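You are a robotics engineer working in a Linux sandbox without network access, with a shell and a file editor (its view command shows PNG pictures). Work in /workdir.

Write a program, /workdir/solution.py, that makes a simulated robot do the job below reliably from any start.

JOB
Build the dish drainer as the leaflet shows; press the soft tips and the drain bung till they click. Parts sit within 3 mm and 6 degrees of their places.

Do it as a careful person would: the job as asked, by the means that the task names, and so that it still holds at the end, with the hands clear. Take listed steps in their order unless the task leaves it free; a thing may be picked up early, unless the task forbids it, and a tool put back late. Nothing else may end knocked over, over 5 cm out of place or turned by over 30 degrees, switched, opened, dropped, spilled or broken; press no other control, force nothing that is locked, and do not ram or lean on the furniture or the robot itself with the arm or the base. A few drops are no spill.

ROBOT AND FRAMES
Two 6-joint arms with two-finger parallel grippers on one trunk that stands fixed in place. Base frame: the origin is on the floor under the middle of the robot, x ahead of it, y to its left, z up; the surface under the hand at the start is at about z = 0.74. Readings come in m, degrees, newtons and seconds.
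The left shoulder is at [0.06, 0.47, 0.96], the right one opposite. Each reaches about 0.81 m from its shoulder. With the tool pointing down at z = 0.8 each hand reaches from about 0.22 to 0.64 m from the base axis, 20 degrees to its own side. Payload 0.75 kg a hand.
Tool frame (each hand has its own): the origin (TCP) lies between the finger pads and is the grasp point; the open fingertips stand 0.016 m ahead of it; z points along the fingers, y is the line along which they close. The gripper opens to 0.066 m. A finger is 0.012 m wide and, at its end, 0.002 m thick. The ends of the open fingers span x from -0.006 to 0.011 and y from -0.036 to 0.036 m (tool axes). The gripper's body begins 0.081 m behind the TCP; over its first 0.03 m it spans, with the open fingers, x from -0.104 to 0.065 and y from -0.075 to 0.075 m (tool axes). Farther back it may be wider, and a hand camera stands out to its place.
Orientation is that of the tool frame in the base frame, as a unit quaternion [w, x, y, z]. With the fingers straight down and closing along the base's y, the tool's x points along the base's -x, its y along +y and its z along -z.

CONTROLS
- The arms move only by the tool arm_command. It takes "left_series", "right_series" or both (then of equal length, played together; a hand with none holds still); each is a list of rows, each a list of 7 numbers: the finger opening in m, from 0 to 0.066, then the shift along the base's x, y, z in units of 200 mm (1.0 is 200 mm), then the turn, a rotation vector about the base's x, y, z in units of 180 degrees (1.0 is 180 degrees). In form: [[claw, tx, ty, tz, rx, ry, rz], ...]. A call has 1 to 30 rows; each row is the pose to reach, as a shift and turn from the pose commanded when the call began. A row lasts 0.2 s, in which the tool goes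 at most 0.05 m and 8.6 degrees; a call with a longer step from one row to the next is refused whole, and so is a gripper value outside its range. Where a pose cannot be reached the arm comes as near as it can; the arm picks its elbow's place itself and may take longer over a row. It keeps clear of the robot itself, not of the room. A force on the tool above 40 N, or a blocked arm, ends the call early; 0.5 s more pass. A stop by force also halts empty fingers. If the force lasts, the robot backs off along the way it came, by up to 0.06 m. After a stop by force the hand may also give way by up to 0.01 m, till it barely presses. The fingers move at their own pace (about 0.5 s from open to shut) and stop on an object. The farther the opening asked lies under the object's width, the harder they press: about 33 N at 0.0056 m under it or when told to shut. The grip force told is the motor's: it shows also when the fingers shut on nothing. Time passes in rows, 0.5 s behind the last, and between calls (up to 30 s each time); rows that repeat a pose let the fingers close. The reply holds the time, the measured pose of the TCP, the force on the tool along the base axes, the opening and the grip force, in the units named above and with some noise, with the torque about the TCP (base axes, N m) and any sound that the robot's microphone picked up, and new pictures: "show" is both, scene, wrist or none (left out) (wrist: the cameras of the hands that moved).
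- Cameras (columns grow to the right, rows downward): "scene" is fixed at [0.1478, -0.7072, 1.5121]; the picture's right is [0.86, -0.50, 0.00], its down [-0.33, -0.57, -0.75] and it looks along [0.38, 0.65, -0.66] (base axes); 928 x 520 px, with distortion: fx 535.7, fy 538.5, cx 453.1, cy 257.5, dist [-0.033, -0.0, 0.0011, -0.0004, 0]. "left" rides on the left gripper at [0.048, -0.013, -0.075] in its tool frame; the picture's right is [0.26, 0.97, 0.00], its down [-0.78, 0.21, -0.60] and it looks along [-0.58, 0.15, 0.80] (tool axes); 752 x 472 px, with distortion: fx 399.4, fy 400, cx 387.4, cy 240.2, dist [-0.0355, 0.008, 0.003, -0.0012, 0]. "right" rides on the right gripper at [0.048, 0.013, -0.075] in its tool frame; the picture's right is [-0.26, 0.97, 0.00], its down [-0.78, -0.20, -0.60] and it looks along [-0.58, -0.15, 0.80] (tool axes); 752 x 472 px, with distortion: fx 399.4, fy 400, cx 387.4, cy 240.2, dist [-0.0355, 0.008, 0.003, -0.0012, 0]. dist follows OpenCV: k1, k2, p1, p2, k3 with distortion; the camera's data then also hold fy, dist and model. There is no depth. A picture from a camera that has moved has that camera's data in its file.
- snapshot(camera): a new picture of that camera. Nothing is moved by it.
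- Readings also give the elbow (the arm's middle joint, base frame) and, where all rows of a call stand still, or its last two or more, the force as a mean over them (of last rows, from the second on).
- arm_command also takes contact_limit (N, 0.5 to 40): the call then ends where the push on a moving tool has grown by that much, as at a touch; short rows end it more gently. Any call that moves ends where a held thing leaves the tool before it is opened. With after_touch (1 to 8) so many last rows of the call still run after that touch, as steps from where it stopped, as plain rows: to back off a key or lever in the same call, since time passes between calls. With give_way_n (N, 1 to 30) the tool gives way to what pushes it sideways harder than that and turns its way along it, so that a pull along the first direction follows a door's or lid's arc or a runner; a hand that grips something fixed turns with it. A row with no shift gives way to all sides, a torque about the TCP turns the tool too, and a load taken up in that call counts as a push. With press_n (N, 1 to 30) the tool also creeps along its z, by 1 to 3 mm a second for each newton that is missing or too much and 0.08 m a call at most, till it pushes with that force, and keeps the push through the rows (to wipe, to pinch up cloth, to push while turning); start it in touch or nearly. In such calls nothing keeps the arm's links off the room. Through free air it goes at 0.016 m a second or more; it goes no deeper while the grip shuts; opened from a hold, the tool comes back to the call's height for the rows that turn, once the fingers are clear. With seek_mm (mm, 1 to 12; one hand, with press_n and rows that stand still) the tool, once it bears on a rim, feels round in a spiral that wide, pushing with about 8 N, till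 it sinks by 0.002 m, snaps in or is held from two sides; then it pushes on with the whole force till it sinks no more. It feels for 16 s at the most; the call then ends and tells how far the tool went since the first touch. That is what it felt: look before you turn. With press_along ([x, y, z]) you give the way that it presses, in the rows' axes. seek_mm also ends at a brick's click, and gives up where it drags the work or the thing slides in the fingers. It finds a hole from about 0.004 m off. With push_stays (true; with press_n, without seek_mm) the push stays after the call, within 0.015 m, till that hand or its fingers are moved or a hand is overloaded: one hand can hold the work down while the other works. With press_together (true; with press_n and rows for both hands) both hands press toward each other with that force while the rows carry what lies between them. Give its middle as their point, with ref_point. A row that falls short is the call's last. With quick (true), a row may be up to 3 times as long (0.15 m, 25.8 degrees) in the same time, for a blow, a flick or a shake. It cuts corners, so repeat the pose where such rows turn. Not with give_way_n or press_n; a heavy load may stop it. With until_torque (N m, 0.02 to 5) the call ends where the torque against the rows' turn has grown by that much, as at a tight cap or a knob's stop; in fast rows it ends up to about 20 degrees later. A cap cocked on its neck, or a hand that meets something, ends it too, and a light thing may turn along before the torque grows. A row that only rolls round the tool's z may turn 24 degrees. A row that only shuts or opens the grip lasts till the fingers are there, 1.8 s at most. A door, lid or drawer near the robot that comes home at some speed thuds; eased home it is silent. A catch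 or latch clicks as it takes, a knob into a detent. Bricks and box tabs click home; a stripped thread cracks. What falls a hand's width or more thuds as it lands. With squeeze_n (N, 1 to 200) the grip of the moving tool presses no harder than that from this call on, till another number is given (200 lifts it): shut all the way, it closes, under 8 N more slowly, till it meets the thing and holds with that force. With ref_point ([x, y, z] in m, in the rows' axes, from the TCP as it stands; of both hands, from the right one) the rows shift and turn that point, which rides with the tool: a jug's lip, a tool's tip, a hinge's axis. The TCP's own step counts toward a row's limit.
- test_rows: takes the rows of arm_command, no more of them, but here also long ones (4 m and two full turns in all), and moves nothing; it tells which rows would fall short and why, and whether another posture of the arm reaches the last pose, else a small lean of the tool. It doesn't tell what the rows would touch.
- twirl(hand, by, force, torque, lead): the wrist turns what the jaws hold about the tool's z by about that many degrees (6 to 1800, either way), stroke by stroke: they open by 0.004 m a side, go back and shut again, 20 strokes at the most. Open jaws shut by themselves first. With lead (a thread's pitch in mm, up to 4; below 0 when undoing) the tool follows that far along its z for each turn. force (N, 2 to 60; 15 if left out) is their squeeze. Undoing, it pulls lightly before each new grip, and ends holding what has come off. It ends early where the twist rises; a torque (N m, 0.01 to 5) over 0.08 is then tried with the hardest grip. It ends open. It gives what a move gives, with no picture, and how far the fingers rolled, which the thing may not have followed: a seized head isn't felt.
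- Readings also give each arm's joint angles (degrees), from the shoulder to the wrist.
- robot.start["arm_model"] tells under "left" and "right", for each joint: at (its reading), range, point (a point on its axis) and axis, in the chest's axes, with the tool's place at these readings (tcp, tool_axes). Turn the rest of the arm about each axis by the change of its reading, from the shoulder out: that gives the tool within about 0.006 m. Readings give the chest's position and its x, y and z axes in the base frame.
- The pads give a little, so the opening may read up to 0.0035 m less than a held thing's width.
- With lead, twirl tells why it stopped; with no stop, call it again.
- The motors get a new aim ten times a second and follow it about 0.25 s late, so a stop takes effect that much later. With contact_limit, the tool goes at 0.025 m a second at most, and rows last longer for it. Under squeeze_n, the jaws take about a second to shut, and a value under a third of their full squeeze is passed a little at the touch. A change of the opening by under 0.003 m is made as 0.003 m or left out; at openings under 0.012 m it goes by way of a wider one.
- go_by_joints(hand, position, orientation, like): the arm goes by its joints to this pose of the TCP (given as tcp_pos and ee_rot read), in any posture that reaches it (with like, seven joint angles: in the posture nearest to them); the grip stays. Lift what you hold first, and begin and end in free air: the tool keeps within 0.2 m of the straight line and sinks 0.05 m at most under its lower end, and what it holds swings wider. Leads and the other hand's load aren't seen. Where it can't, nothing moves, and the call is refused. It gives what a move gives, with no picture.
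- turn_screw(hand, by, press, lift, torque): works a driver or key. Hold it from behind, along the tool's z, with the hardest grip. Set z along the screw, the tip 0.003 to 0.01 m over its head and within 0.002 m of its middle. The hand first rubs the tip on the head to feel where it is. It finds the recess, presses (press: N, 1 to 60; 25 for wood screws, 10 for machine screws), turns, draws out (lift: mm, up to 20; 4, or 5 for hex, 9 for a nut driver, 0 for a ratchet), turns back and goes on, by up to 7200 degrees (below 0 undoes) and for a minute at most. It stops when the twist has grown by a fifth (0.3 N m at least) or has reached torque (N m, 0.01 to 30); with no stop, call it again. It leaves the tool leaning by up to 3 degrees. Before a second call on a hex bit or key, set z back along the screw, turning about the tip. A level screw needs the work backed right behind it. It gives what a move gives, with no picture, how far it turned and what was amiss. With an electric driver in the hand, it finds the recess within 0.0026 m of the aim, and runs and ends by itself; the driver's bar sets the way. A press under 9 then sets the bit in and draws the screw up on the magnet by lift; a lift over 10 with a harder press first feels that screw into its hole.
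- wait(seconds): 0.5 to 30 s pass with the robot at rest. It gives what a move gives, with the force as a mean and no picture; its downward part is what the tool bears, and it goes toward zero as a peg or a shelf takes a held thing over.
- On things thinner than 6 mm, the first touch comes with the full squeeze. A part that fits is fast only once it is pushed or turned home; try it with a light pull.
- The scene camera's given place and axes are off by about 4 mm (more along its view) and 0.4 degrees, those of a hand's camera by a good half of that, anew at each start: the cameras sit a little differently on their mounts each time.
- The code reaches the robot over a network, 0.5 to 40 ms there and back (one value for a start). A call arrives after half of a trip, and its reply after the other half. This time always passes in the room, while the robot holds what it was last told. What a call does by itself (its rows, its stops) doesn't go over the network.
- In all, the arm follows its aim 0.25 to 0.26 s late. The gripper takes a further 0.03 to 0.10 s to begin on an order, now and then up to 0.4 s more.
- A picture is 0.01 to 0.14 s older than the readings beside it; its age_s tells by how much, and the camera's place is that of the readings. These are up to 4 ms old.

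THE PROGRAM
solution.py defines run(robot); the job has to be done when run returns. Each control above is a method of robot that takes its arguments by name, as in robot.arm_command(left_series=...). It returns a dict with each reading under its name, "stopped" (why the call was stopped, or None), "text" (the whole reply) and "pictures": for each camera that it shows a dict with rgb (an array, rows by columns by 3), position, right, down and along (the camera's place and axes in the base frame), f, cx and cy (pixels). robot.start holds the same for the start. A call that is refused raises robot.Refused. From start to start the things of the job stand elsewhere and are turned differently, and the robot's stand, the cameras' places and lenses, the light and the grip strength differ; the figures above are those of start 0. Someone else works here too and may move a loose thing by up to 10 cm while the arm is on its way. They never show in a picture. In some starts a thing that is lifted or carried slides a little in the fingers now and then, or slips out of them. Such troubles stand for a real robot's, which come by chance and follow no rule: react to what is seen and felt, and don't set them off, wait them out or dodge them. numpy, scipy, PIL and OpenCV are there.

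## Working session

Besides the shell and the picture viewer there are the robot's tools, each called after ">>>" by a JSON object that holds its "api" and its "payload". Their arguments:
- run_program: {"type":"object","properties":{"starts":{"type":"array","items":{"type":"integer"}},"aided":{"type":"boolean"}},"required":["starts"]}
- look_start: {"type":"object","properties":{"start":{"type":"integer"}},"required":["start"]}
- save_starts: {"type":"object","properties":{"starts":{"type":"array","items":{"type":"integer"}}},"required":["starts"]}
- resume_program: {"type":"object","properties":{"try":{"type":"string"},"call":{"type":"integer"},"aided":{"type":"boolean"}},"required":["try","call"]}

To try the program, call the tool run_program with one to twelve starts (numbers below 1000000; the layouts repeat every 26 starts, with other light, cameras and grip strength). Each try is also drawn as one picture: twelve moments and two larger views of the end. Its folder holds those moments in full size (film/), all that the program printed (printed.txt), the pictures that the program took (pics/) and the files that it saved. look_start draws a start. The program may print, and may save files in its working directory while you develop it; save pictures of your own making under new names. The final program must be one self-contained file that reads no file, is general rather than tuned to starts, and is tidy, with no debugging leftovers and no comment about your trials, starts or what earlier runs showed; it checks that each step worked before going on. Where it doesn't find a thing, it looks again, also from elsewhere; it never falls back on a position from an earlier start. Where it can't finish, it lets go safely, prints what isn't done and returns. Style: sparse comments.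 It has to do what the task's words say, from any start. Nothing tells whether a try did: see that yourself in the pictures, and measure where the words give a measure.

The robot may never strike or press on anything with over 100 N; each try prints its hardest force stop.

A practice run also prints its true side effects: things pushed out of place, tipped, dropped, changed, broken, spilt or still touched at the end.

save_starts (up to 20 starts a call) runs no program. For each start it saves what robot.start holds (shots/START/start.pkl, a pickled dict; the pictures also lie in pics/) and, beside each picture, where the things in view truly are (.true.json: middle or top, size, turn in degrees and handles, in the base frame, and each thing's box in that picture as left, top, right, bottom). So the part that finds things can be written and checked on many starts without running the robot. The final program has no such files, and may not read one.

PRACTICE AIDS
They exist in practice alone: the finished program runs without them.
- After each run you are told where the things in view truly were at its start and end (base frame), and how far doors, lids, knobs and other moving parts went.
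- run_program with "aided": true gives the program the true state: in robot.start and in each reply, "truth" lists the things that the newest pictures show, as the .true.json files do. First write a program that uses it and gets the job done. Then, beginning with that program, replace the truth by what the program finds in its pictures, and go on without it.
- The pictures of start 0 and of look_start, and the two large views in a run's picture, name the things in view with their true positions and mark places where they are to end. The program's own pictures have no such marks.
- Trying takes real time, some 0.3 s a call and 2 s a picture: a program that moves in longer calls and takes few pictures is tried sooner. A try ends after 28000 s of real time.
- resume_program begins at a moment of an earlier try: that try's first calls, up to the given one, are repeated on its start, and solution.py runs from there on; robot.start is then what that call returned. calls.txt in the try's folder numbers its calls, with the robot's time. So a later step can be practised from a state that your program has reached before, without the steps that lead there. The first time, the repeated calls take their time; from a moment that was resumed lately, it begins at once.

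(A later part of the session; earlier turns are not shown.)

```bash
cd /workdir; cat src/a_base.py src/b_cam.py src/c_kit.py
```

```text
"""Builds the dish drainer. Places are in the kit's frame: the origin lies on the table under the tray's middle."""
import copy
import functools
import re

import cv2
import numpy as np
from numpy.linalg import norm
from scipy.sparse.csgraph import dijkstra
from scipy.spatial import cKDTree
from scipy.spatial.transform import Rotation

MM, DEG = 1e-3, np.pi / 180
EX, EY, EZ = np.eye(3)


def note(*words): pass  #D
def record(*things): pass  #D
def trace(*things): pass  #D
UNITS = np.repeat([1e3, 1 / DEG], 3)  #D
class Trouble(Exception):
    """A step did not work out."""


# ---------------------------------------------------------------- geometry (poses are 4 x 4 matrices)

def unit(v):
    v = np.asarray(v, float)
    return v / (norm(v, axis=-1, keepdims=True) + 1e-12)


def angle(a, b):
    return np.arccos(np.clip((unit(a) * unit(b)).sum(-1), -1, 1))


def wrap(a):
    return (a + np.pi) % (2 * np.pi) - np.pi


def about(axis, a):
    a = np.asarray(a, float)
    i, j = (axis + 1) % 3, (axis + 2) % 3
    R = np.zeros(a.shape + (3, 3))
    R[..., axis, axis] = 1
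    R[..., i, i] = R[..., j, j] = np.cos(a)
    R[..., j, i] = np.sin(a)
    R[..., i, j] = -R[..., j, i]
    return R


def rot_x(a):
    return about(0, a)


def rot_y(a):
    return about(1, a)


def rot_z(a):
    return about(2, a)


def turn(v):
    return cv2.Rodrigues(np.asarray(v, float))[0]


def turn_of(R):
    return Rotation.from_matrix(R).as_rotvec()


def nearest_rotation(M):
    U, _, V = np.linalg.svd(M)
    return U @ V


def axes(z, y):
    """Rotation with this z axis and a y axis as near as can be to the given one."""
    z = unit(z)
    x = unit(np.cross(y, z))
    return np.stack(np.broadcast_arrays(x, np.cross(z, x), z), -1)


def pose(p=(0, 0, 0), R=np.eye(3)):
    p = np.asarray(p, float)
    T = np.zeros(np.broadcast_shapes(p.shape[:-1], R.shape[:-2]) + (4, 4))
    T[..., :3, :3], T[..., :3, 3], T[..., 3, 3] = R, p, 1
    return T


def inverse(T):
    R = np.swapaxes(T[..., :3, :3], -1, -2)
    return pose(-(R @ T[..., :3, 3:])[..., 0], R)


def moved(T, P):
    """The points P carried by the pose or poses T."""
    P = np.asarray(P, float)
    if P.ndim == 1:
        return T[..., :3, :3] @ P + T[..., :3, 3]
    return P @ np.swapaxes(T[..., :3, :3], -1, -2) + T[..., None, :3, 3]


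def offset(A, B):
    """Shift and turn that take pose B to pose A."""
    return np.r_[A[:3, 3] - B[:3, 3], turn_of(A[:3, :3] @ B[:3, :3].T)]


def nudged(T, x):
    return pose(T[:3, 3] + x[:3], turn(x[3:]) @ T[:3, :3])


def raised(T, height):
    return pose(np.multiply.outer(height, EZ)) @ T


def backed(T, way):
    return T @ pose(np.multiply.outer(way, -EZ))


def spread(shift, turning):
    """Information matrix of a pose that is known to so many metres and radians."""
    return np.diag(1 / np.r_[np.broadcast_to(shift, 3), np.broadcast_to(turning, 3)] ** 2.)


def softened(info, doubt):
    """The information that is left when a pose has this further doubt, itself given as information."""
    return np.linalg.inv(np.linalg.inv(info + np.eye(6)) + np.linalg.inv(doubt))


def taken_at(info, point):
    """Information that holds for a turn about this point, for a turn about the origin instead."""
    A = np.eye(6)
    A[:3, 3:] = np.cross(np.eye(3), point).T
    return A.T @ info @ A


def grid(*values):
    return [a.ravel() for a in np.meshgrid(*values, indexing='ij')]


def disc(radius, step):
    x, y = grid(*[np.arange(-int(radius / step), int(radius / step) + 1) * step] * 2)
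    return np.c_[x, y, 0 * x][np.hypot(x, y) <= radius]


# Things take up room as balls (x, y, z, radius) or as convex solids with eight corners.

def balls(P, r):
    P = np.reshape(P, (-1, 3))
    return np.c_[P, np.full(len(P), r)]


def chain(P, r, step):
    """Balls along a line through the points P."""
    P = np.asarray(P, float)
    along = np.r_[0, np.cumsum(norm(np.diff(P, axis=0), axis=1))]
    at = np.linspace(0, along[-1], int(along[-1] / step) + 2)
    return balls(np.array([np.interp(at, along, c) for c in P.T]).T, r)


def carried(T, B):
    return np.c_[moved(T, B[:, :3]), B[:, 3]]


def corners(low, high):
    return np.array([[x, y, z] for x in (low[0], high[0]) for y in (low[1], high[1]) for z in (low[2], high[2])], float)


def wedge(a, b):
    """The solid between two rectangles, each given as x from, x to, y from, y to and z in mm."""
    return np.array([(r[i], r[j], r[4]) for i in (0, 1) for j in (2, 3) for r in (a, b)]) * MM


def faces(solids):
    """Outward normals and offsets of the solids' faces."""
    a, b, c = (solids[:, list(k)] for k in ((0, 4, 0, 2, 0, 1), (1, 5, 1, 3, 2, 3), (2, 6, 4, 6, 4, 5)))
    n = unit(np.cross(b - a, c - a))
    n *= np.sign((n * (a - solids.mean(1, keepdims=True))).sum(2, keepdims=True))
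    return n.astype(np.float32), -(n * a).sum(2, keepdims=True).astype(np.float32)


def skin(solids, step):
    """Points along the solids' edges."""
    first, second = np.array([(i, i + bit) for bit in (1, 2, 4) for i in range(8) if not i & bit]).T
    a, way = solids[:, first].reshape(-1, 3), (solids[:, second] - solids[:, first]).reshape(-1, 3)
    count = (norm(way, axis=1) / step).astype(int)
    edge, k = np.nonzero(np.arange(count.max(initial=0)) < count[:, None])
    return np.vstack([solids.reshape(-1, 3), a[edge] + way[edge] * ((k + 1) / (count[edge] + 1))[:, None]])


def gap(solids, P):
    """How far each point is at least from all the solids."""
    flat = np.ascontiguousarray(P.reshape(-1, 3).T, np.float32)
    least = np.full(flat.shape[1], 9, np.float32)
    for n, d in zip(*faces(solids)):
        least = np.minimum(least, (n @ flat + d).max(0))
    return least.reshape(P.shape[:-1])


def struck(solids, eye, rays, grow=0.):
    """For each ray, at how many times its length it first meets a solid; 9 if it meets none."""
    first = np.full(len(rays), 9, np.float32)
    rays = np.ascontiguousarray(rays.T, np.float32)
    for n, d in zip(*faces(solids)):
        slope = n @ rays + 1e-9
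        t = (grow - n @ eye.astype(np.float32)[:, None] - d) / slope
        enter, leave = np.where(slope < 0, t, -9).max(0), np.where(slope < 0, 9, t).min(0)
        first = np.where((enter < leave) & (enter > 0), np.minimum(first, enter), first)
    return first


# ---------------------------------------------------------------- pictures and edge fitting

GREY, WHITE, YELLOW, TEAL, ORANGE, LIT, ANY, BUSY = range(8)
MIXES = [(.34, .4, .26), (0, .2, .8), (.8, .5, -1.3), (-1, .6, .4), (1, -.8, -.2)]
BLEED = np.array([0, 0, 0, .5, .3, 0, 0])  # pixels by which a pale ground eats into a strong colour


class Picture:
    """A picture with its lens, its camera's pose T (right, down, along) and the depth of what hides the view."""

    def __init__(self, data):
        self.rgb = np.asarray(data['rgb'])
        self.h, self.w = self.rgb.shape[:2]
        self.f = np.array([data['f'], data.get('fy', data['f'])], float)
        self.c = np.array([data['cx'], data['cy']], float)
        self.dist = np.array(data.get('dist', np.zeros(5)), float)
        self.T = pose(data['position'], nearest_rotation(np.array([data['right'], data['down'], data['along']], float).T))
        self.front = self.covered = np.full((self.h // 2 + 1, self.w // 2 + 1), 9, np.float32)
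        self.layers = {}

    @property
    def eye(self):
        return self.T[:3, 3]

    def layer(self, kind):
        """Log brightness or a log colour ratio, so that contrast does not depend on the light."""
        if not self.layers:
            self.layers['log'] = np.log(cv2.GaussianBlur(self.rgb.astype(np.float32), (0, 0), .7) + 10)
        if kind == LIT and kind not in self.layers:
            grey = np.exp(self.layer(GREY))
            self.layers[kind] = np.clip(grey / np.percentile(grey[::4, ::4], 80), .4, .75).astype(np.float32) * 2
        if kind == BUSY and kind not in self.layers:
            self.layers[kind] = cv2.blur((slopes(self, GREY, 1.) ** 2).sum(2), (11, 11))
        if kind == ANY and kind not in self.layers:
            self.layers[kind] = np.dstack([self.layer(GREY), self.layer(YELLOW)])
        if kind not in self.layers:
            self.layers[kind] = cv2.transform(self.layers['log'], np.array([MIXES[kind]], np.float32))
        return self.layers[kind]

    def lens(self, X):
        z = np.maximum(X[..., 2], 1e-3)
        x, y = X[..., 0] / z, X[..., 1] / z
        k1, k2, p1, p2, k3 = self.dist
        r2 = np.minimum(x * x + y * y, 2.5)
        g = 1 + r2 * (k1 + r2 * (k2 + r2 * k3))
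        xc, yc = np.clip(x, -1.6, 1.6), np.clip(y, -1.6, 1.6)
        u = x * g + 2 * p1 * xc * yc + p2 * (r2 + 2 * xc * xc)
        v = y * g + 2 * p2 * xc * yc + p1 * (r2 + 2 * yc * yc)
        return np.stack([u, v], -1) * self.f + self.c

    def local(self, P):
        return (np.asarray(P) - self.eye) @ self.T[:3, :3]

    def project(self, P):
        return self.lens(self.local(P))

    def ray(self, uv):
        uv = np.asarray(uv, float)
        n = cv2.undistortPoints(((uv - self.c) / self.f).reshape(-1, 1, 2), np.eye(3), self.dist).reshape(uv.shape)
        return unit(np.concatenate([n, np.ones(uv.shape[:-1] + (1,))], -1) @ self.T[:3, :3].T)

    def on_plane(self, uv, z):
        d = self.ray(uv)
        return self.eye + d * ((z - self.eye[2]) / np.minimum(d[..., 2], -1e-3))[..., None]

    def open_at(self, uv, depth, border=3):
        ok = (depth > .015) & (uv >= border).all(-1) & (uv < np.array([self.w, self.h]) - 1 - border).all(-1)
        ij = np.where(ok[..., None], uv / 2 + .5, 0).astype(int)
        return ok & (self.front[ij[..., 1], ij[..., 0]] > depth)

    def shows(self, P, border=3):
        X = self.local(P)
        return self.open_at(self.lens(X), X[..., 2], border)

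    def sample(self, image, uv):
        flat = uv.astype(np.float32).reshape(-1, uv.shape[-2], 2)
        out = [cv2.remap(image, b, None, cv2.INTER_LINEAR, borderMode=cv2.BORDER_REPLICATE)
               for b in np.array_split(flat, len(flat) // 30000 + 1)]
        return np.concatenate(out).reshape(uv.shape[:-1] + image.shape[2:])

    def cover(self, solids):
        """These solids hide what lies behind them for good."""
        rays = self.ray(np.stack(np.meshgrid(np.arange(0, self.w + 4, 4), np.arange(0, self.h + 4, 4)), -1) + 1.)
        seen = [C for C in solids if (self.local(C)[:, 2] > .02).any()]
        depth = struck(np.array(seen), self.eye, (rays / (rays @ self.T[:3, 2:3])).reshape(-1, 3), .0012).reshape(rays.shape[:2])
        self.front = self.covered = depth.repeat(2, 0).repeat(2, 1)[:self.h // 2 + 1, :self.w // 2 + 1]

    def hide(self, B):
        """These balls hide what lies behind them until the next call."""
        X = self.local(B[:, :3])
        uv = self.lens(X)
        size = B[:, 3] * self.f[0] * norm(X, axis=1) / np.maximum(X[:, 2], .02) ** 2 + 1.5
        near = (X[:, 2] > .02) & (np.abs(uv - self.c) < self.c + 30 + size[:, None]).all(1)
        front = np.full_like(self.covered, 9)
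        for (u, v), r, depth in sorted(zip(uv[near].tolist(), size[near].tolist(), X[near, 2].tolist()), key=lambda b: -b[2]):
            cv2.circle(front, (round(u * 4), round(v * 4)), round(r * 4), depth + .002, -1, shift=3)
        self.front = np.minimum(front, self.covered)

    def seen_from(self, T):
        """The same picture, placed in the frame T."""
        twin = copy.copy(self)
        twin.T = inverse(T) @ self.T
        return twin


# An edge set has one row for each point: place (3), tangent (3), outward (3), layer, sign, weight, length.
# The sign is +1 where the layer grows outward, -1 where it falls and 0 where it may do either.

def edges(P, T, O, kind, sign, weight, length):
    P = np.atleast_2d(P)
    E = np.empty((len(P), 13))
    E[:, :3], E[:, 3:6], E[:, 6:9] = P, T, O
    E[:, 9], E[:, 10], E[:, 11], E[:, 12] = kind, sign, weight, length
    return E


def line(a, b, outward, kind, sign, weight=1., step=.004):
    a, b = np.asarray(a, float), np.asarray(b, float)
    n = max(2, int(norm(b - a) / step))
    return edges(a + (b - a) * ((np.arange(n) + .5) / n)[:, None], unit(b - a), outward, kind, sign, weight, norm(b - a) / n)


def rings(C, r, kind, sign, weight=1., n=16):
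    """Level circles about one or more middles."""
    a = np.tile((np.arange(n) + .5) * 2 * np.pi / n, len(np.atleast_2d(C)))
    O = np.c_[np.cos(a), np.sin(a), 0 * a]
    return edges(np.repeat(np.atleast_2d(C), n, 0) + O * r, np.c_[-O[:, 1], O[:, 0], 0 * a], O, kind, sign, weight, 2 * np.pi * r / n)


def rod(P, T, r, eye, kind, sign, weight, length):
    """Both outlines of a round rod that runs through the points P along T."""
    D = eye - P
    D = D - T * (D * T).sum(-1, keepdims=True)
    s = np.minimum(r / norm(D, axis=1), .9)[:, None]
    D = unit(D)
    side = np.cross(T, D) * np.sqrt(1 - s * s)
    return np.vstack([edges(P + o * r, T, o, kind, sign, weight, length) for o in (D * s + side, D * s - side)])


def facing(E, eye):
    """How squarely the outward side of each edge point faces the eye."""
    return (E[:, 6:9] * unit(eye - E[:, :3])).sum(1)


def placed(E, T):
    E = E.copy()
    E[:, :9] = (E[:, :9].reshape(-1, 3) @ T[:3, :3].T).reshape(-1, 9)
    E[:, :3] += T[:3, 3]
    return E


def in_picture(pic, E):
    """Pixel, outward normal and weight of each edge point."""
    uv, along, out = pic.project(np.stack([E[:, :3], E[:, :3] + E[:, 3:6] * 1e-4, E[:, :3] + E[:, 6:9] * 1e-4]))
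    t = (along - uv) * 1e4
    size = norm(t, axis=1) + 1e-9
    n = np.c_[t[:, 1], -t[:, 0]] / size[:, None]
    n *= np.where((n * (out - uv)).sum(1) < 0, -1, 1)[:, None]
    return uv, n, E[:, 11] * np.minimum(1, size * E[:, 12] / 5)


def match(pic, E, reach, floor=.012):
    """For each edge point the nearest strong edge of its sign: pixel, normal, weight (0 if none), full weight."""
    uv, n, w = in_picture(pic, E)
    steps = np.arange(-reach - 1, reach + 1.01, .5)
    t = np.c_[-n[:, 1], n[:, 0]]
    at = uv[:, None, None] + n[:, None, None] * steps[:, None] + t[:, None, None] * np.array([-1., 0, 1])[:, None, None]
    g = np.zeros((len(E), len(steps) - 2))
    for kind in np.unique(E[:, 9]):
        own = E[:, 9] == kind
        profile = pic.sample(pic.layer(int(kind)), at[own]).mean(1)
        rise = profile[:, 2:] - profile[:, :-2]
        g[own] = norm(rise, axis=2) if kind == ANY else rise
    g = np.where(E[:, 10:11] == 0, np.abs(g), g * E[:, 10:11])
    mid, s = g[:, 1:-1], steps[2:-2]
    peak = (mid >= g[:, :-2]) & (mid > g[:, 2:]) & (mid > floor)
    score = np.where(peak, np.sqrt(np.abs(mid)) * np.exp(-.5 * (s / (.6 * reach)) ** 2), 0)
    rows, k = np.arange(len(E)), score.argmax(1)
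    a, b, c = g[rows, k], g[rows, k + 1], g[rows, k + 2]
    d = s[k] + .25 * (a - c) / np.minimum(a - 2 * b + c, -1e-9) * peak[rows, k]
    found = uv + n * (d - E[:, 10] * BLEED[E[:, 9].astype(int)])[:, None]
    good = peak[rows, k] * pic.open_at(found, pic.local(E[:, :3])[:, 2], 1) * np.clip(b / (4 * floor), 0, 1)
    return found, n, w * good, w


def seen_edges(pic, shape, T):
    E = placed(shape(moved(inverse(T), pic.eye)), T)
    return E[pic.shows(E[:, :3])]


class Fit:
    """Pose T of a shape, fitted to the edges in some pictures. The guess counts with the information prior."""

    def __init__(self, pics, shape, guess, prior, reaches=(8, 5, 3, 2), start=None, floor=.012):
        T = guess if start is None else start
        self.info, self.share, self.support, self.missed = np.zeros((6, 6)), 0., 0., 0.
        for reach in reaches:
            sets = [(pic, seen_edges(pic, shape, T)) for pic in pics]
            found = [(pic, moved(inverse(T), E[:, :3])) + match(pic, E, reach, floor) for pic, E in sets if len(E)]
            if not found:
                break
            for _ in range(3):
                H, g, hit, total = np.zeros((6, 6)), np.zeros(6), 0., 1e-9
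                for pic, local, uv, n, w, full in found:
                    P = moved(T, local)
                    at = pic.project(P + np.eye(4, 3, -1)[:, None] * 1e-5)
                    r = ((uv - at[0]) * n).sum(1)
                    S = ((at[1:] - at[0]) * n).sum(2).T * 1e5
                    J = np.c_[S, np.cross(P - T[:3, 3], S)]
                    k = w / (1 + (r / (.25 * reach)) ** 2)
                    H += J.T @ (J * k[:, None])
                    g += J.T @ (k * r)
                    hit += (w * (np.abs(r) < 1.2)).sum()
                    total += full.sum()
                T = nudged(T, np.linalg.solve(H + prior, g - prior @ offset(T, guess)))
            self.info, self.support, self.share, self.missed = H, hit, hit / total, total - hit
        self.T, self.off = T, offset(T, guess)
        self.cov = np.linalg.inv(self.info + prior)


def fit_camera(pic, E, prior, reaches, start=None, floor=.012):
    """Fits the camera's pose to edges whose places are known; the picture is left as it was."""
    T = pic.T
    own = placed(E, inverse(T))
    fit = Fit([pic], lambda eye: own, T, prior, reaches, None if start is None else T @ inverse(start) @ T, floor)
    fit.T = T @ inverse(fit.T) @ T
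    return fit


def slopes(pic, kind, blur=1.6):
    """Gradient of a layer, with strong and weak edges made much alike."""
    if ('slope', kind, blur) not in pic.layers:
        soft = cv2.GaussianBlur(pic.layer(kind), (0, 0), blur)
        gx, gy = cv2.Sobel(soft, -1, 1, 0, scale=1 / 8), cv2.Sobel(soft, -1, 0, 1, scale=1 / 8)
        if kind == ANY:
            second = np.less(*np.dsplit(gx * gx + gy * gy, 2))[..., 0]
            gx, gy = np.where(second, gx[..., 1], gx[..., 0]), np.where(second, gy[..., 1], gy[..., 0])
        size = np.sqrt((.032 / blur) ** 2 + gx * gx + gy * gy)
        pic.layers['slope', kind, blur] = np.dstack([gx / size, gy / size])
    return pic.layers['slope', kind, blur]


def thinned(w, count):
    """About so many indices, drawn evenly by the weights w."""
    return np.nonzero(np.diff(np.floor(np.cumsum(np.r_[0, w]) * min(1., count / (w.sum() + 1e-9)))))[0]


def search_picture(pic, E, span, rolls=(0.,), keep=1, step=3):
    """Best shifts (pixels) and rolls about the picture's middle for laying the edge set on the picture."""
    uv, n, w = in_picture(pic, E)
    pick = thinned(w, 350)
    if len(pick) < 8:
        return []
    uv, n, E = uv[pick], n[pick], E[pick]
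    du, dv = grid(*[np.arange(-span, span + 1, step)] * 2)
    pad, free = span + 60, cv2.resize(cv2.erode(pic.front, None), (pic.w, pic.h))[..., None] > .2
    scores = np.zeros((len(rolls), len(du)))
    for kind in np.unique(E[:, 9]):
        G = np.pad(slopes(pic, int(kind)) * free, ((pad, pad), (pad, pad), (0, 0)))
        own = E[:, 9] == kind
        for i, roll in enumerate(rolls):
            M = rot_z(roll)[:2, :2]
            at = np.round((uv[own] - pic.c) @ M.T + pic.c).astype(int) + pad
            dot = (G[at[:, 1:] + dv, at[:, :1] + du] * (n[own] @ M.T)[:, None]).sum(2)
            dot = np.maximum(np.where(E[own, 10:11] == 0, np.abs(dot), dot * E[own, 10:11]), 0)
            scores[i] += (dot * dot * dot).sum(0)
    out = []
    for _ in range(keep):
        i, k = np.unravel_index(scores.argmax(), scores.shape)
        out.append((np.array([du[k], dv[k]], float), rolls[i]))
        scores[:, np.hypot(du - du[k], dv - dv[k]) < 3 * step] = 0
    return out


# ---------------------------------------------------------------- the tray and its board

TABLE = .74
BOARD, FLOOR, RIM = .012, .019, .0307
BOARD_LOW, BOARD_HIGH = np.array([-.1194, -.399]), np.array([.1995, .399])
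TRAY_HALF = np.array([.0962, .1511])
PEG_SOCKETS = np.array([(68, 120 - 52 * k, 38.4) for k in range(4)]) * MM
HOOP_SOCKETS = np.array([(x, 125 - 32 * k, 34.4) for k in range(6) for x in (-67, 23)]) * MM
DRAIN = np.array([-77, -108, 24.9]) * MM
CUP_SEATS = {'teal': np.array([-.018, -.108, FLOOR]), 'white': np.array([.052, -.108, FLOOR])}
PEG_HOLDERS = np.array([(5, -205 - 50 * k, 28.2) for k in range(4)]) * MM
HOOP_HOLDERS = np.array([(x, 185 + 36 * k, 26.3) for k in range(6) for x in (-55, 35)]) * MM
BUNG_HOLDER = np.array([125, 200, 19.1]) * MM
DIVIDER_HOLDER = np.array([130, 290, 35]) * MM
SIDES = np.array([EX, EY, -EX, -EY])


def rounded(half, r, z, step=.006):
    """Points and outward normals of a rectangle with round corners."""
    P, O = [], []
    for k, o in enumerate(SIDES):
        a = np.pi / 2 * (k + np.arange(.125, 1, .25))
        arc = np.c_[np.cos(a), np.sin(a), 0 * a]
        inner = np.r_[half - r, 0]
        t = SIDES[(k + 1) % 4]
        length = abs(t @ inner)
        straight = o * (abs(o @ inner) + r) + np.outer(np.linspace(-length, length, int(2 * length / step) + 2), t)
        P += [straight, (o + t) * inner + arc * r]
        O += [np.tile(o, (len(straight), 1)), arc]
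    return np.vstack(P) + EZ * z, np.vstack(O)


def socket_edges(tops, r, eye, hole, chamfer):
    inside = rings(tops - EZ * chamfer, hole, GREY, 1, n=12)
    D = eye - inside[:, :3]
    at_top = inside[:, 6:9] * hole + D * chamfer / D[:, 2:]
    heights = np.outer(np.linspace(.15, .85, 4), EZ) * (FLOOR - tops[0, 2])
    wall = rod((tops[:, None] + heights).reshape(-1, 3), EZ, r, eye, GREY, 1, .6, .003)
    foot = rings(tops * [1, 1, 0] + EZ * FLOOR, r, GREY, 1, .4)
    return [rings(tops, r, GREY, -1), inside[norm(at_top, axis=1) <= hole + .8 * chamfer + 1e-6], wall, foot[facing(foot, eye) > .12]]


def rail_edges(eye):
    out = []
    for seat in CUP_SEATS.values():
        for o in SIDES:
            t = np.cross(EZ, o)
            for d, face, top in ((.02665, -o, .0085), (.0305, o, .0111)):
                P = seat + o * d + np.outer(np.linspace(-.017, .017, 8), t)
                seen = (eye - P) @ face / (eye - P)[:, 2] > .2
                out.append(edges(P + EZ * top, t, EZ, GREY, 1, .7, .005)[seen])
                if not (abs(P[0, 0] - .017) < .006 and face @ o > 0):
                    out.append(edges(P, t, face, GREY, 1, .7, .005)[seen])
    return out


def kit_edges(eye):
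    """Edges of all that is fixed on the board."""
    out = socket_edges(PEG_SOCKETS, .00894, eye, .00488, .0016) + socket_edges(HOOP_SOCKETS, .0069, eye, .0029, .0016)
    out += socket_edges(DRAIN[None], .0104, eye, .0059, 0) + rail_edges(eye)
    P, O = rounded(TRAY_HALF, .0128, RIM)
    rim = edges(P, np.cross(EZ, O), O, GREY, 1, 1, .005)
    P, O = rounded(TRAY_HALF + [.0025, 0], .0174, BOARD)
    foot = edges(P, np.cross(EZ, O), O, GREY, 1, .5, .005)
    out += [rim[facing(rim, eye) < .1], foot[facing(foot, eye) > .4]]
    C = corners(np.r_[BOARD_LOW, 0], np.r_[BOARD_HIGH, 0])[[4, 6, 2, 0, 4]]
    for a, b, o in zip(C, C[1:], SIDES):
        out.append(line(a + (b - a) * .02, b - (b - a) * .02, o, YELLOW, -1, .5, .008))
        out[-1][:, 2] = 0 if (eye - a) @ o > 0 else BOARD
    for tops, r, limit in ((HOOP_HOLDERS, .00706, -.6), (PEG_HOLDERS, .00914, -.5), (BUNG_HOLDER, .01, -1)):
        E = rings(tops, r, WHITE, -1)
        out.append(E[facing(E, eye) > limit])
    return np.vstack(out + [rings(BUNG_HOLDER, .006, WHITE, 1)])


def ground(P):
    """Height of the table, board or tray floor under the points."""
    xy = P[..., :2]
    return np.where((np.abs(xy) < TRAY_HALF).all(-1), FLOOR, np.where(((xy > BOARD_LOW) & (xy < BOARD_HIGH)).all(-1), BOARD, 0.))


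def fixtures():
    """Balls that fill the rim, sockets, rails and holders."""
    P, O = rounded(TRAY_HALF, .0128, RIM, .005)
    out = [balls(P - O * .002 - EZ * .002, .0028), balls((P - O * .002 - EZ * .011)[::2], .0055)]
    for tops, r in ((PEG_SOCKETS, .009), (HOOP_SOCKETS, .007), (DRAIN, .0104), (PEG_HOLDERS, .009), (HOOP_HOLDERS, .007), (BUNG_HOLDER, .01)):
        out += [balls(rings(tops - EZ * .002, r - .002, 0, 0, n=8)[:, :3], .0028), balls(tops - EZ * (r + .001), r)]
    for seat in CUP_SEATS.values():
        out += [chain(seat + o * .0286 + np.outer([-.017, .017], np.cross(EZ, o)) + EZ * .009, .0028, .005) for o in SIDES]
    x, y, z = grid(np.linspace(-.023, .023, 9), (-.0045, .0045), (-.003, -.011, -.019))
    return np.vstack(out + [balls(DIVIDER_HOLDER + np.c_[x, y, z], .004)])


def find_kit(pic):
    """Pose of the kit in the robot's frame, from the dark tray on its pale board, or None."""
    cell = .004
    xs, ys = np.arange(.1, 1., cell), np.arange(-.75, .75, cell)
    P = np.stack(np.meshgrid(xs, ys, [TABLE + .018], indexing='ij'), -1)[:, :, 0]
    uv, seen = pic.project(P), pic.shows(P)
    grey, yellow = (pic.sample(pic.layer(kind), uv) for kind in (GREY, YELLOW))
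    if seen.sum() < 1000:
        return None
    dark = np.clip((np.percentile(grey[seen], 80) - grey - .35) / .3, 0, 1) * seen
    wood = np.clip((yellow - np.percentile(yellow[seen], 30) - .1) / .15, 0, 1) * (1 - dark) * seen
    x, y = np.meshgrid(np.arange(-62, 63) * cell, np.arange(-115, 116) * cell, indexing='ij')
    found = []
    for yaw in np.arange(-24, 25, 3) * DEG:
        own = np.stack([x, y], -1) @ rot_z(yaw)[:2, :2]
        tray = (np.abs(own) < TRAY_HALF).all(-1)
        board = ((own > BOARD_LOW) & (own < BOARD_HIGH)).all(-1)
        score = sum(cv2.filter2D(a.astype(np.float32), -1, b.astype(np.float32), borderType=cv2.BORDER_CONSTANT)
                    for a, b in ((dark, tray * 1. - .3 * (board & ~tray)), (wood, board * 1.5 - tray * 3. - .5)))
        i, j = np.unravel_index(score.argmax(), score.shape)
        found.append((score[i, j], pose([xs[i], ys[j], TABLE], rot_z(yaw))))
    found.sort(key=lambda f: -f[0])
    prior = spread([.02, .02, .004], np.array([.4, .4, 3]) * DEG)
    best = max((Fit([pic], kit_edges, T, prior, (12, 8, 5, 3, 2)) for _, T in found[:2]), key=lambda f: f.support)
    return best.T if best.share > .3 and best.support > 60 else None
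```

```bash
cd /workdir; cat src/d_arm.py src/f_room.py
```

```text
# ---------------------------------------------------------------- arms

UPPER_ARM, FOREARM, WRIST = np.array([.05955, 0, .3]), .3, .1997
LOW, HIGH = np.array([-170, -95, 24, -165, 15, -168]) * DEG, np.array([170, 68.5, 160, 165, 108, 168]) * DEG
STIFFNESS = np.array([43, 265, 227, 10, 37, 10.])
SAG = np.array([0, .149, .11, .7, .26, 0]) * DEG
SLACK, SLACK_PER_LOAD = np.array([.14, .33, .22, .13, .2, .15]) * DEG, np.array([0, .09, .035, 0, 0, 0]) * DEG
WIDE = .066
FINGER = np.array([wedge((-1.6, 8.4, 0, 2.2, 16.7), (-22, 21, 0, 27, -40)), wedge((-26, 29, 4, 27, -40), (-26, 29, 6, 27, -72))])
PALM = np.array([corners(low, high) for low, high in (
    ((-23, -76, -102), (22, 76, -72)), ((-38, -40, -104), (31, 40, -73)), ((30, -25, -96), (65, 25, -70)),
    ((-118, -30, -137), (-30, 30, -94)), ((-30, -30, -225), (30, 30, -100)))]) * MM
LINK = .036


def frames(q):
    """The hand's pose and each joint's place and axis, in the shoulder's frame."""
    R, turned = np.eye(3), []
    for joint, axis in enumerate((2, 1, 1, 2, 1, 2)):
        R = R @ about(axis, q[..., joint])
        turned.append(R)
    elbow = turned[1] @ UPPER_ARM
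    wrist = elbow + turned[2][..., 2] * FOREARM
    return (pose(wrist + R[..., 2] * WRIST, R), np.stack([0 * elbow, 0 * elbow, elbow, wrist, wrist, wrist], -2),
            np.stack([M[..., axis] for M, axis in zip(turned, (2, 1, 1, 2, 1, 2))], -2))


def joints_for(T):
    """Joint angles, elbow up, for hand poses in the shoulder's frame; NaN where they are out of reach."""
    wrist = T[..., :3, 3] - T[..., :3, 2] * WRIST
    r, upper, bend = np.hypot(wrist[..., 0], wrist[..., 1]), norm(UPPER_ARM), np.arctan2(UPPER_ARM[0], UPPER_ARM[2])
    c = (r * r + wrist[..., 2] ** 2 - upper ** 2 - FOREARM ** 2) / (2 * upper * FOREARM)
    b = np.where(np.abs(c) < 1, np.arccos(np.clip(c, -1, 1)), np.nan)
    q1 = np.arctan2(wrist[..., 1], wrist[..., 0])
    q2 = np.arctan2(r, wrist[..., 2]) - np.arctan2(FOREARM * np.sin(b), upper + FOREARM * c) - bend
    M = np.swapaxes(rot_z(q1) @ rot_y(q2 + b + bend), -1, -2) @ T[..., :3, :3]
    return np.stack([q1, q2, b + bend, np.arctan2(M[..., 1, 2], M[..., 0, 2]), np.arccos(np.clip(M[..., 2, 2], -1, 1)),
                     np.arctan2(M[..., 2, 1], -M[..., 2, 0])], -1)


def leeway(q):
    """How far the joints are from their nearest limit; negative where they are past it or out of reach."""
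    return np.nan_to_num(np.minimum(q - LOW, HIGH - q).min(-1), nan=-1.)


def jacobian(q):
    T, places, spindles = frames(q)
    return np.vstack([np.cross(spindles, T[:3, 3] - places).T, spindles.T])


def loads(q):
    """Torque of the arm's own weight on each joint."""
    T, places, spindles = frames(q)
    elbow, wrist = places[..., 2, :], places[..., 3, :]
    torque = 0
    for middle, mass, joints in ((elbow / 2, 1., 2), ((elbow + wrist) / 2, 1.2, 3), (wrist + T[..., :3, 2] * .09, .9, 5)):
        torque = torque - 9.81 * mass * np.cross(spindles, middle[..., None, :] - places)[..., 2] * (np.arange(6) < joints)
    return torque


def aims_for(q, move, bias=np.zeros((2, 6))):
    """What the soft joints must be told so that they arrive at q by this move."""
    load, way = loads(q), np.clip(move / (.05 * DEG), -1, 1)
    return q - SAG * load + (SLACK + SLACK_PER_LOAD * np.abs(load)) * way + (bias[0] * (1 - way) + bias[1] * (1 + way)) / 2


def rows_between(a, b):
    """How many rows at top speed the hand needs from joint angles a to b."""
    T = frames(np.linspace(a, b, 7))[0]
    turning = np.arccos(np.clip(((T[1:, ..., :3, :3] * T[:-1, ..., :3, :3]).sum((-1, -2)) - 1) / 2, -1, 1))
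    return np.maximum(norm(np.diff(T[..., :3, 3], axis=0), axis=-1) / .046, turning / .14).max(0) * 6


@functools.lru_cache(64)
def gripper(opening):
    """The gripper's solids and points on their edges, in the hand's frame."""
    finger = FINGER + EY * opening / 2
    fingers = np.concatenate([finger, finger * [1, -1, 1]])
    return np.concatenate([fingers, PALM]), np.vstack([skin(fingers[::2], .014), skin(fingers[1::2], .03), skin(PALM, .04)])


def finger_edges(width):
    out = []
    for s in (1, -1):
        def at(*v):
            return (np.array(v) * MM + EY * width / 2) * [1, s, 1]
        for a, b, outward in ((at(8.39, 2.07, 16.68), at(19.04, 24.74, -36), [1, s, 1]),
                              (at(-1.58, 0, 16.68), at(-21.34, 5.44, -40), [-1, -.3 * s, 0])):
            out.append(line(a + (b - a) * .03, a + (b - a) * .8, outward, LIT, 1, step=.0012))
        out.append(line(at(-.6, 0, 16.68), at(7.4, 0, 16.68), [0, -s, .3], LIT, 1, step=.0006))
    return np.vstack(out)


def least_width(width):
    """The least opening that is read while the fingers hold a thing of this width."""
    return max(min(width, .02) * .55 - .0025, width - .02, .0003)


class Arm:
    """One arm. Its true base, joint zeros and camera mount are worked out from what its camera sees."""

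    def __init__(self, robot, name):
        self.robot, self.name, self.side = robot, name, 1 if name == 'left' else -1
        s = self.side
        self.shoulder = np.add(robot.start['chest position'], robot.start['arm_model'][name]['point'][1])
        self.nominal = pose([.0477, -.0126 * s, -.0748], nearest_rotation(
            np.array([[.256 * s, -.7757, -.5769], [.9667, .2053 * s, .1529 * s], [0, -.5968, .8024]])))
        self.mount, self.zero, self.base = self.nominal, np.zeros(6), None
        self.errors, self.sightings, self.finger_fit = np.zeros(18), [], None
        self.prior = np.diag(1 / np.r_[[.012] * 3, np.array([.7, .7, .7, .8, .8, .8, 2.2, 2.2, 2.2]) * DEG,
                                       [.002] * 3, [.25 * DEG] * 3] ** 2)
        self.cov = np.linalg.inv(self.prior)
        self.opening, self.held, self.grip, self.grip_info, self.grip_width = WIDE, None, None, None, 0
        self.park, self.aside = np.array([[5 * s, -25, 115, 0, 80, 0], [5 if s > 0 else -60, -22, 118, 0, 80, 0]]) * DEG
        self.read(robot.start)
        self.aim, self.bias, self.clicked = aims_for(self.q, 0), np.zeros((2, 6)), False
        self.synced = False

    def read(self, reply):
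        told = np.array(reply[self.name + '_joint angles'])[[0, 1, 3, 4, 5, 6]] * DEG
        q = told * [-self.side, 1, 1, -self.side, 1, -self.side]
        R = Rotation.from_quat(np.roll(reply[self.name + '_ee_rot'], -1)).as_matrix()
        miss = offset(pose(reply[self.name + '_tcp_pos'] - self.shoulder, R), frames(q)[0])
        w = np.repeat([1 / 1e-4, 1 / 1.5e-3], 3)
        self.q = q + np.linalg.lstsq(np.vstack([jacobian(q) * w[:, None], np.eye(6) / 8e-4]), np.r_[miss * w, np.zeros(6)], rcond=None)[0]
        self.width = reply[self.name + '_width']
        self.carry()

    def carry(self):
        if self.held:
            self.held.T = self.hand() @ self.grip

    def doubt_grip(self):
        """The pads fix the part across them, but it may slide and turn between them."""
        self.grip_info = taken_at(spread([.002, .0008, .002], np.array([2, 5, 2]) * DEG), EZ * .008 - self.grip[:3, 3])

    def hold(self, fit):
        """Takes a fit of the held part for true, if it is a good one."""
        if fit.share > .45:
            self.grip, self.grip_info = fit.T, softened(np.linalg.inv(fit.cov), spread(.0007, .7 * DEG))
            self.carry()
        return fit.share > .45

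    def hand(self, q=None):
        return self.base @ frames((self.q if q is None else q) + self.zero)[0]

    def solve(self, T):
        return joints_for(inverse(self.base) @ T) - self.zero

    def bones(self, q):
        """Places of the shoulder, elbow and wrist."""
        return moved(self.base, frames(q + self.zero)[1][..., 1:4, :])

    def solids(self, q=None, opening=None):
        q = self.q if q is None else q
        opening = round(self.width if opening is None else opening, 3)
        P = self.bones(q)
        across = np.cross(P[1] - P[0], P[2] - P[1])
        links = [moved(pose(a, axes(b - a, across)), corners([-LINK] * 3, (LINK, LINK, norm(b - a) + LINK / 2))) for a, b in zip(P, P[1:])]
        return np.concatenate([moved(self.hand(q), gripper(opening)[0]), links])

    def place(self, kit):
        self.base = self.rough_base = inverse(kit) @ pose(self.shoulder)

    def camera(self, q):
        """The camera's pose and how it moves with the 18 errors."""
        T, places, spindles = frames(q + self.zero)
        T, places, spindles = self.base @ T, moved(self.base, places), spindles @ self.base[:3, :3].T
        C = T @ self.mount
        places, spindles = np.vstack([np.tile(self.base[:3, 3], (3, 1)), places]), np.vstack([np.eye(3), spindles])
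        J = np.zeros((6, 18))
        J[:3, :3], J[:3, 3:12], J[3:, 3:12] = np.eye(3), np.cross(spindles, C[:3, 3] - places).T, spindles.T
        J[:3, 12:15] = J[3:, 15:] = T[:3, :3]
        return C, J

    def calibrate(self):
        """Fits the errors to the sightings so far; those near in time and posture count most."""
        self.sightings = self.sightings[:8] + self.sightings[8:][-22:]
        for _ in range(2 if len(self.sightings) > 8 else 4):
            H, g = self.prior.copy(), -self.prior @ self.errors
            if self.finger_fit:
                W = softened(self.finger_fit.info, spread(.15 * MM, .08 * DEG))
                H[12:, 12:] += W
                g[12:] += W @ offset(self.finger_fit.T, self.mount)
            for age, (q, T, info) in enumerate(self.sightings[::-1]):
                C, J = self.camera(q)
                doubt = .12 + min(.4, norm(q - self.sightings[-1][0])) + .012 * age
                W, r = softened(info, spread(doubt * MM, .17 * doubt * DEG)), offset(T, C)
                W = W / (1 + r @ W @ r / 40) if len(self.sightings) > 4 else W
                H += J.T @ W @ J
                g += J.T @ W @ r
            self.cov = np.linalg.inv(H)
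            self.errors = self.errors + self.cov @ g
            self.base, self.zero = nudged(self.rough_base, self.errors[:6]), self.errors[6:12]
            self.mount = nudged(self.nominal, self.errors[12:])
        self.carry()

    def fit_fingers(self, pic):
        kept, pic.T = pic.T, self.nominal
        fit = fit_camera(pic, finger_edges(self.width), spread(.002, .22 * DEG), (30, 24, 16, 10, 6, 4, 3, 2), self.mount, .06)
        pic.T = kept
        if fit.share > .45 and (not self.finger_fit or fit.support > self.finger_fit.support):
            self.finger_fit = fit
            self.calibrate()

    def send(self, aims, **options):
        """Plays joint aims, one for each row; too long steps are split."""
        aims = np.vstack([self.aim, aims])
        counts = np.ceil(rows_between(aims[:-1], aims[1:]) * .95 + 1e-6).astype(int)
        aims = np.vstack([np.linspace(a, b, n + 1)[1:] for a, b, n in zip(aims, aims[1:], counts)])
        for first in range(0, len(aims), 30):
            start, piece = frames(self.aim)[0], aims[first:first + 30]
            rows = [np.r_[self.opening, offset(T, start) / np.repeat([.2, np.pi], 3)].tolist() for T in frames(piece)[0]]
            reply = self.robot.arm_command(**{self.name + '_series': rows}, **(options if first + 30 >= len(aims) else {}))
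            self.read(reply)
            self.aim = piece[-1]
            for sound in re.findall('snap|click|pop', str(reply.get('heard'))):
                self.clicked = sound != 'pop'
            if reply['stopped']:
                self.aim, self.synced = aims_for(self.q, 0), False
                break
        return reply

    def sync(self):
        """Tells the arm a pose outright, so that it is known what later rows count from."""
        aim = aims_for(self.q, 0)
        T = frames(aim)[0]
        self.read(self.robot.go_by_joints(hand=self.name, position=(T[:3, 3] + self.shoulder).tolist(),
                                          orientation=np.roll(Rotation.from_matrix(T[:3, :3]).as_quat(), 1).tolist()))
        self.aim, self.synced = aim, True

    def follow(self, path, pace=1., free=True, **options):
        """Goes from one set of joint angles to the next and eases to a halt. Free moves teach it the joints' friction."""
        aims = []
        for a, b in zip([self.q] + path, path):
            steps = np.linspace(0, 1, int(rows_between(a, b) / pace) + 2)
            if b is path[-1]:
                steps = np.r_[steps[:-1], 1 - steps[1] * np.array([.4, .1] if len(steps) > 2 else []), 1, 1]
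            aims.append(aims_for(a + np.outer(steps, b - a), b - a, self.bias))
        reply = self.send(np.vstack(aims), **options)
        if reply['stopped']:
            raise Trouble(f'the {self.name} arm was stopped: {reply["stopped"]}')
        if free:
            self.learn(self.q - a, b - a)
        return reply

    def learn(self, made, meant):
        spare = np.clip(self.aim - aims_for(self.q, meant), -.6 * DEG, .6 * DEG)
        for joint in np.nonzero((np.abs(meant) > .05 * DEG) | (np.abs(made) > .05 * DEG))[0]:
            way = int(meant[joint] > 0)
            self.bias[way, joint] += .3 * (spare[joint] - self.bias[way, joint])

    def reach(self, T):
        q = self.solve(T)
        if leeway(q) < -3 * DEG or np.abs(q - self.q).max() > 1.2:
            raise Trouble(f'the {self.name} arm cannot reach on')
        return q

    def slide(self, T, pace=.25, free=True, **options):
        """Takes the hand to the pose T in a straight line."""
        start = self.hand()
        way = offset(T, start)
        steps = np.linspace(0, 1, int(max(norm(way[:3]) / .046, norm(way[3:]) / .14) / pace) + 2)
        steps = np.r_[steps[:-1], [1 - steps[1] / 3] * (len(steps) > 2), 1]
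        self.reach(T)
        Q = np.array([self.reach(nudged(start, way * s)) for s in steps])
        meant = np.gradient(Q, steps, axis=0)
        reply = self.send(aims_for(Q, meant, self.bias)[np.r_[:len(Q), -1]], **options)
        if reply['stopped']:
            raise Trouble(f'the {self.name} arm was stopped: {reply["stopped"]}')
        trace(self.name, free, Q[0], Q[-1], meant[-1], self.aim, self.q, self.bias.copy())  #D
        if free:
            self.learn(self.q - Q[0], meant[-1])
        return reply

    def settle(self, T, point=np.zeros(3), within=.0008, height=.6):
        """Brings the hand to the pose T till this point of it is near enough to its place; height weighs the error in z."""
        for _ in range(4):
            miss = moved(self.hand(), point) - moved(T, point)
            note('   settle', miss * 1e3)  #D
            if norm(miss * [1, 1, height]) < within:
                break
            self.slide(T)

    def softness(self):
        """How far the hand gives upward for each newton."""
        return (jacobian(self.q)[2] ** 2 / STIFFNESS).sum()

    def lean(self, T, force):
        """Goes to the pose T and bears straight down with this further force on what holds against it."""
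        q = self.reach(T)
        aim = aims_for(q, q - self.q, self.bias) + jacobian(q)[:3].T @ (-EZ * force) / STIFFNESS
        rows = 2 + int(norm(T[:3, 3] - self.hand()[:3, 3]) / .008)
        return self.send(np.linspace(self.aim, aim, rows + 1)[np.r_[1:rows + 1, rows]])

    def ease(self):
        """Stops leaning."""
        self.send([aims_for(self.q, 0, self.bias)] * 2)

    def open(self, opening, **options):
        self.opening = min(opening, WIDE)
        return self.send([self.aim] * 3, **options)


# ---------------------------------------------------------------- keeping clear of things

class Part:
    """A part, its pose T (None while it is lost), the poses where it may be found then, and the seat that it is built into."""

    def __init__(self, shape, T=None):
        self.shape, self.T, self.former, self.seat = shape, T, [], None
        self.info, self.sure = spread(.004, 10 * DEG), False

    def lose(self):
        self.former, self.T, self.sure = [self.T] + self.former[:1], None, False

    @property
    def middle(self):
        return moved(self.T, self.shape.middle)


class Room:
    def __init__(self, arms, kit, eye):
        self.arms, self.parts, self.fixed, self.wary = arms, [], fixtures(), True
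        self.floors = np.array([corners((-.34, -.7, -.3), (.5, .7, 0)), corners(np.r_[BOARD_LOW, -.1], np.r_[BOARD_HIGH, BOARD]),
                                corners(np.r_[-TRAY_HALF, -.1], np.r_[TRAY_HALF, FLOOR])])
        robot = np.array([corners((-.3, -.7, 0), (.18, .7, .85)), corners((-.3, -.24, 0), (.13, .24, 2)), corners(eye - .06, eye + .06)])
        self.walls = np.concatenate([[corners((.44, -1, 0), (1, 1, 2)), corners((-1, .62, 0), (1, 1, 2)), corners((-.34, -2, 0), (1, -.64, .16))],
                                     moved(inverse(kit), robot.reshape(-1, 3)).reshape(-1, 8, 3)])
        self.leaflet = corners((.18, -.34, 0), (.44, .34, .28))

    def other(self, arm):
        return self.arms[arm is self.arms[0]]

    def things(self, *without):
        """Balls of the parts, those in the hands included."""
        return np.vstack([np.zeros((0, 4))] + [carried(p.T, p.shape.solid) for p in self.parts if p.T is not None and p not in without])

    def clearance(self, arm, Q, opening, without=(), loaded=True, other=None, berth=.012):
        """How far the arm stays from everything at the joint angles Q, up to 30 mm.
        other gives the other arm's solids, if not those that it has now; it is given a further berth."""
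        other = self.other(arm).solids() if other is None else other
        H, bones = arm.hand(Q), arm.bones(Q)
        solids, points = gripper(round(opening, 3))
        B = np.vstack([self.fixed, self.things(arm.held, *without), balls(skin(other[:-2], .025), berth)])
        middle = moved(H, EZ * -.08)
        B = B[((B[:, :3] > middle.min(0) - .2) & (B[:, :3] < middle.max(0) + .2)).all(1)]
        least = np.full(len(Q), .03)
        for first in range(0, len(Q), 200):
            X = moved(inverse(H[first:first + 200]).astype(np.float32), B[:, :3])
            i, j = np.nonzero((X[..., 2] < .06) & (X[..., 2] > -.26) & (np.abs(X[..., 1]) < .12) & (np.abs(X[..., 0] + .025) < .135))
            np.minimum.at(least, first + i, gap(solids, X[i, j]) - B[j, 3])
        along = np.linspace(0, 1, 8)[:, None]
        own = [(bones[:, 1:2] + (bones[:, 2:] - bones[:, 1:2]) * along, np.full(8, LINK))]
        if arm.held and loaded:
            own.append((moved(H @ arm.grip, arm.held.shape.solid[:, :3]), arm.held.shape.solid[:, 3]))
        tree = cKDTree(np.vstack([B[:, :3], EZ * 9]))
        for P, r in own:
            d, j = tree.query(P, 3, distance_upper_bound=r.max() + .04)
            least = np.minimum(least, (d - np.r_[B[:, 3], 0, 0][j] - r[:, None]).min((1, 2)))
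        fixed = np.concatenate([self.floors, self.walls, [self.leaflet]] + [[corners((-.34, -.62, 0), (.3, .62, .125))]] * self.wary)
        for P, r in own + [(moved(H, points), 0)]:
            least = np.minimum(least, (gap(fixed, P) - r).min(1))
            if len(other):
                least = np.minimum(least, (gap(other, P) - r).min(1) - berth)
        return least

    def path(self, arm, goal, opening, margin=.014, **options):
        """Joint angles by way of which the arm gets to the goal, or None."""
        ends = np.array([arm.q, goal])
        spare = np.minimum(self.clearance(arm, ends, opening, **options) - .003, margin)
        tips = arm.hand(ends)[:, :3, 3]
        nodes = [ends, [arm.park]] + [ends + (arm.park - ends) * s for s in (.25, .5)]
        for up, back in ((.04, 0), (.09, 0), (.15, 0), (.03, .05), (.08, .08)):
            nodes.append(arm.solve(raised(backed(arm.hand(ends), back), up)))
        nodes = np.vstack(nodes)
        nodes = np.vstack([nodes, (nodes[:, None] + nodes[None, :2]).reshape(-1, 6) / 2 - np.array([0, .25, 0, 0, 0, 0])])
        nodes = nodes[(leeway(nodes) > 0) | (np.arange(len(nodes)) < 2)]
        nodes = nodes[(self.clearance(arm, nodes, opening, **options) > margin * .7) | (np.arange(len(nodes)) < 2)]
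        length = rows_between(*np.broadcast_arrays(nodes[:, None], nodes[None])) + 3
        tried = set()
        while len(tried) < 150:
            before = dijkstra(length, indices=1, return_predecessors=True)[1]
            way = [0]
            while way[-1] > 1 or len(way) == 1:
                way.append(before[way[-1]])
            if way[-1] < 0:
                break
            for a, b in zip(way, way[1:]):
                if (a, b) not in tried:
                    tried.add((a, b))
                    Q = np.linspace(nodes[a], nodes[b], int(np.abs(nodes[b] - nodes[a]) @ [.7, .6, .5, .2, .3, .13] / .016) + 3)
                    need = (spare + .25 * norm(arm.hand(Q)[:, None, :3, 3] - tips, axis=2)).min(1)
                    if (self.clearance(arm, Q, opening, **options) < np.minimum(need, margin)).any():
                        length[a, b] = length[b, a] = 0
                        break
            else:
                return list(nodes[way[1:]])
        return None
```

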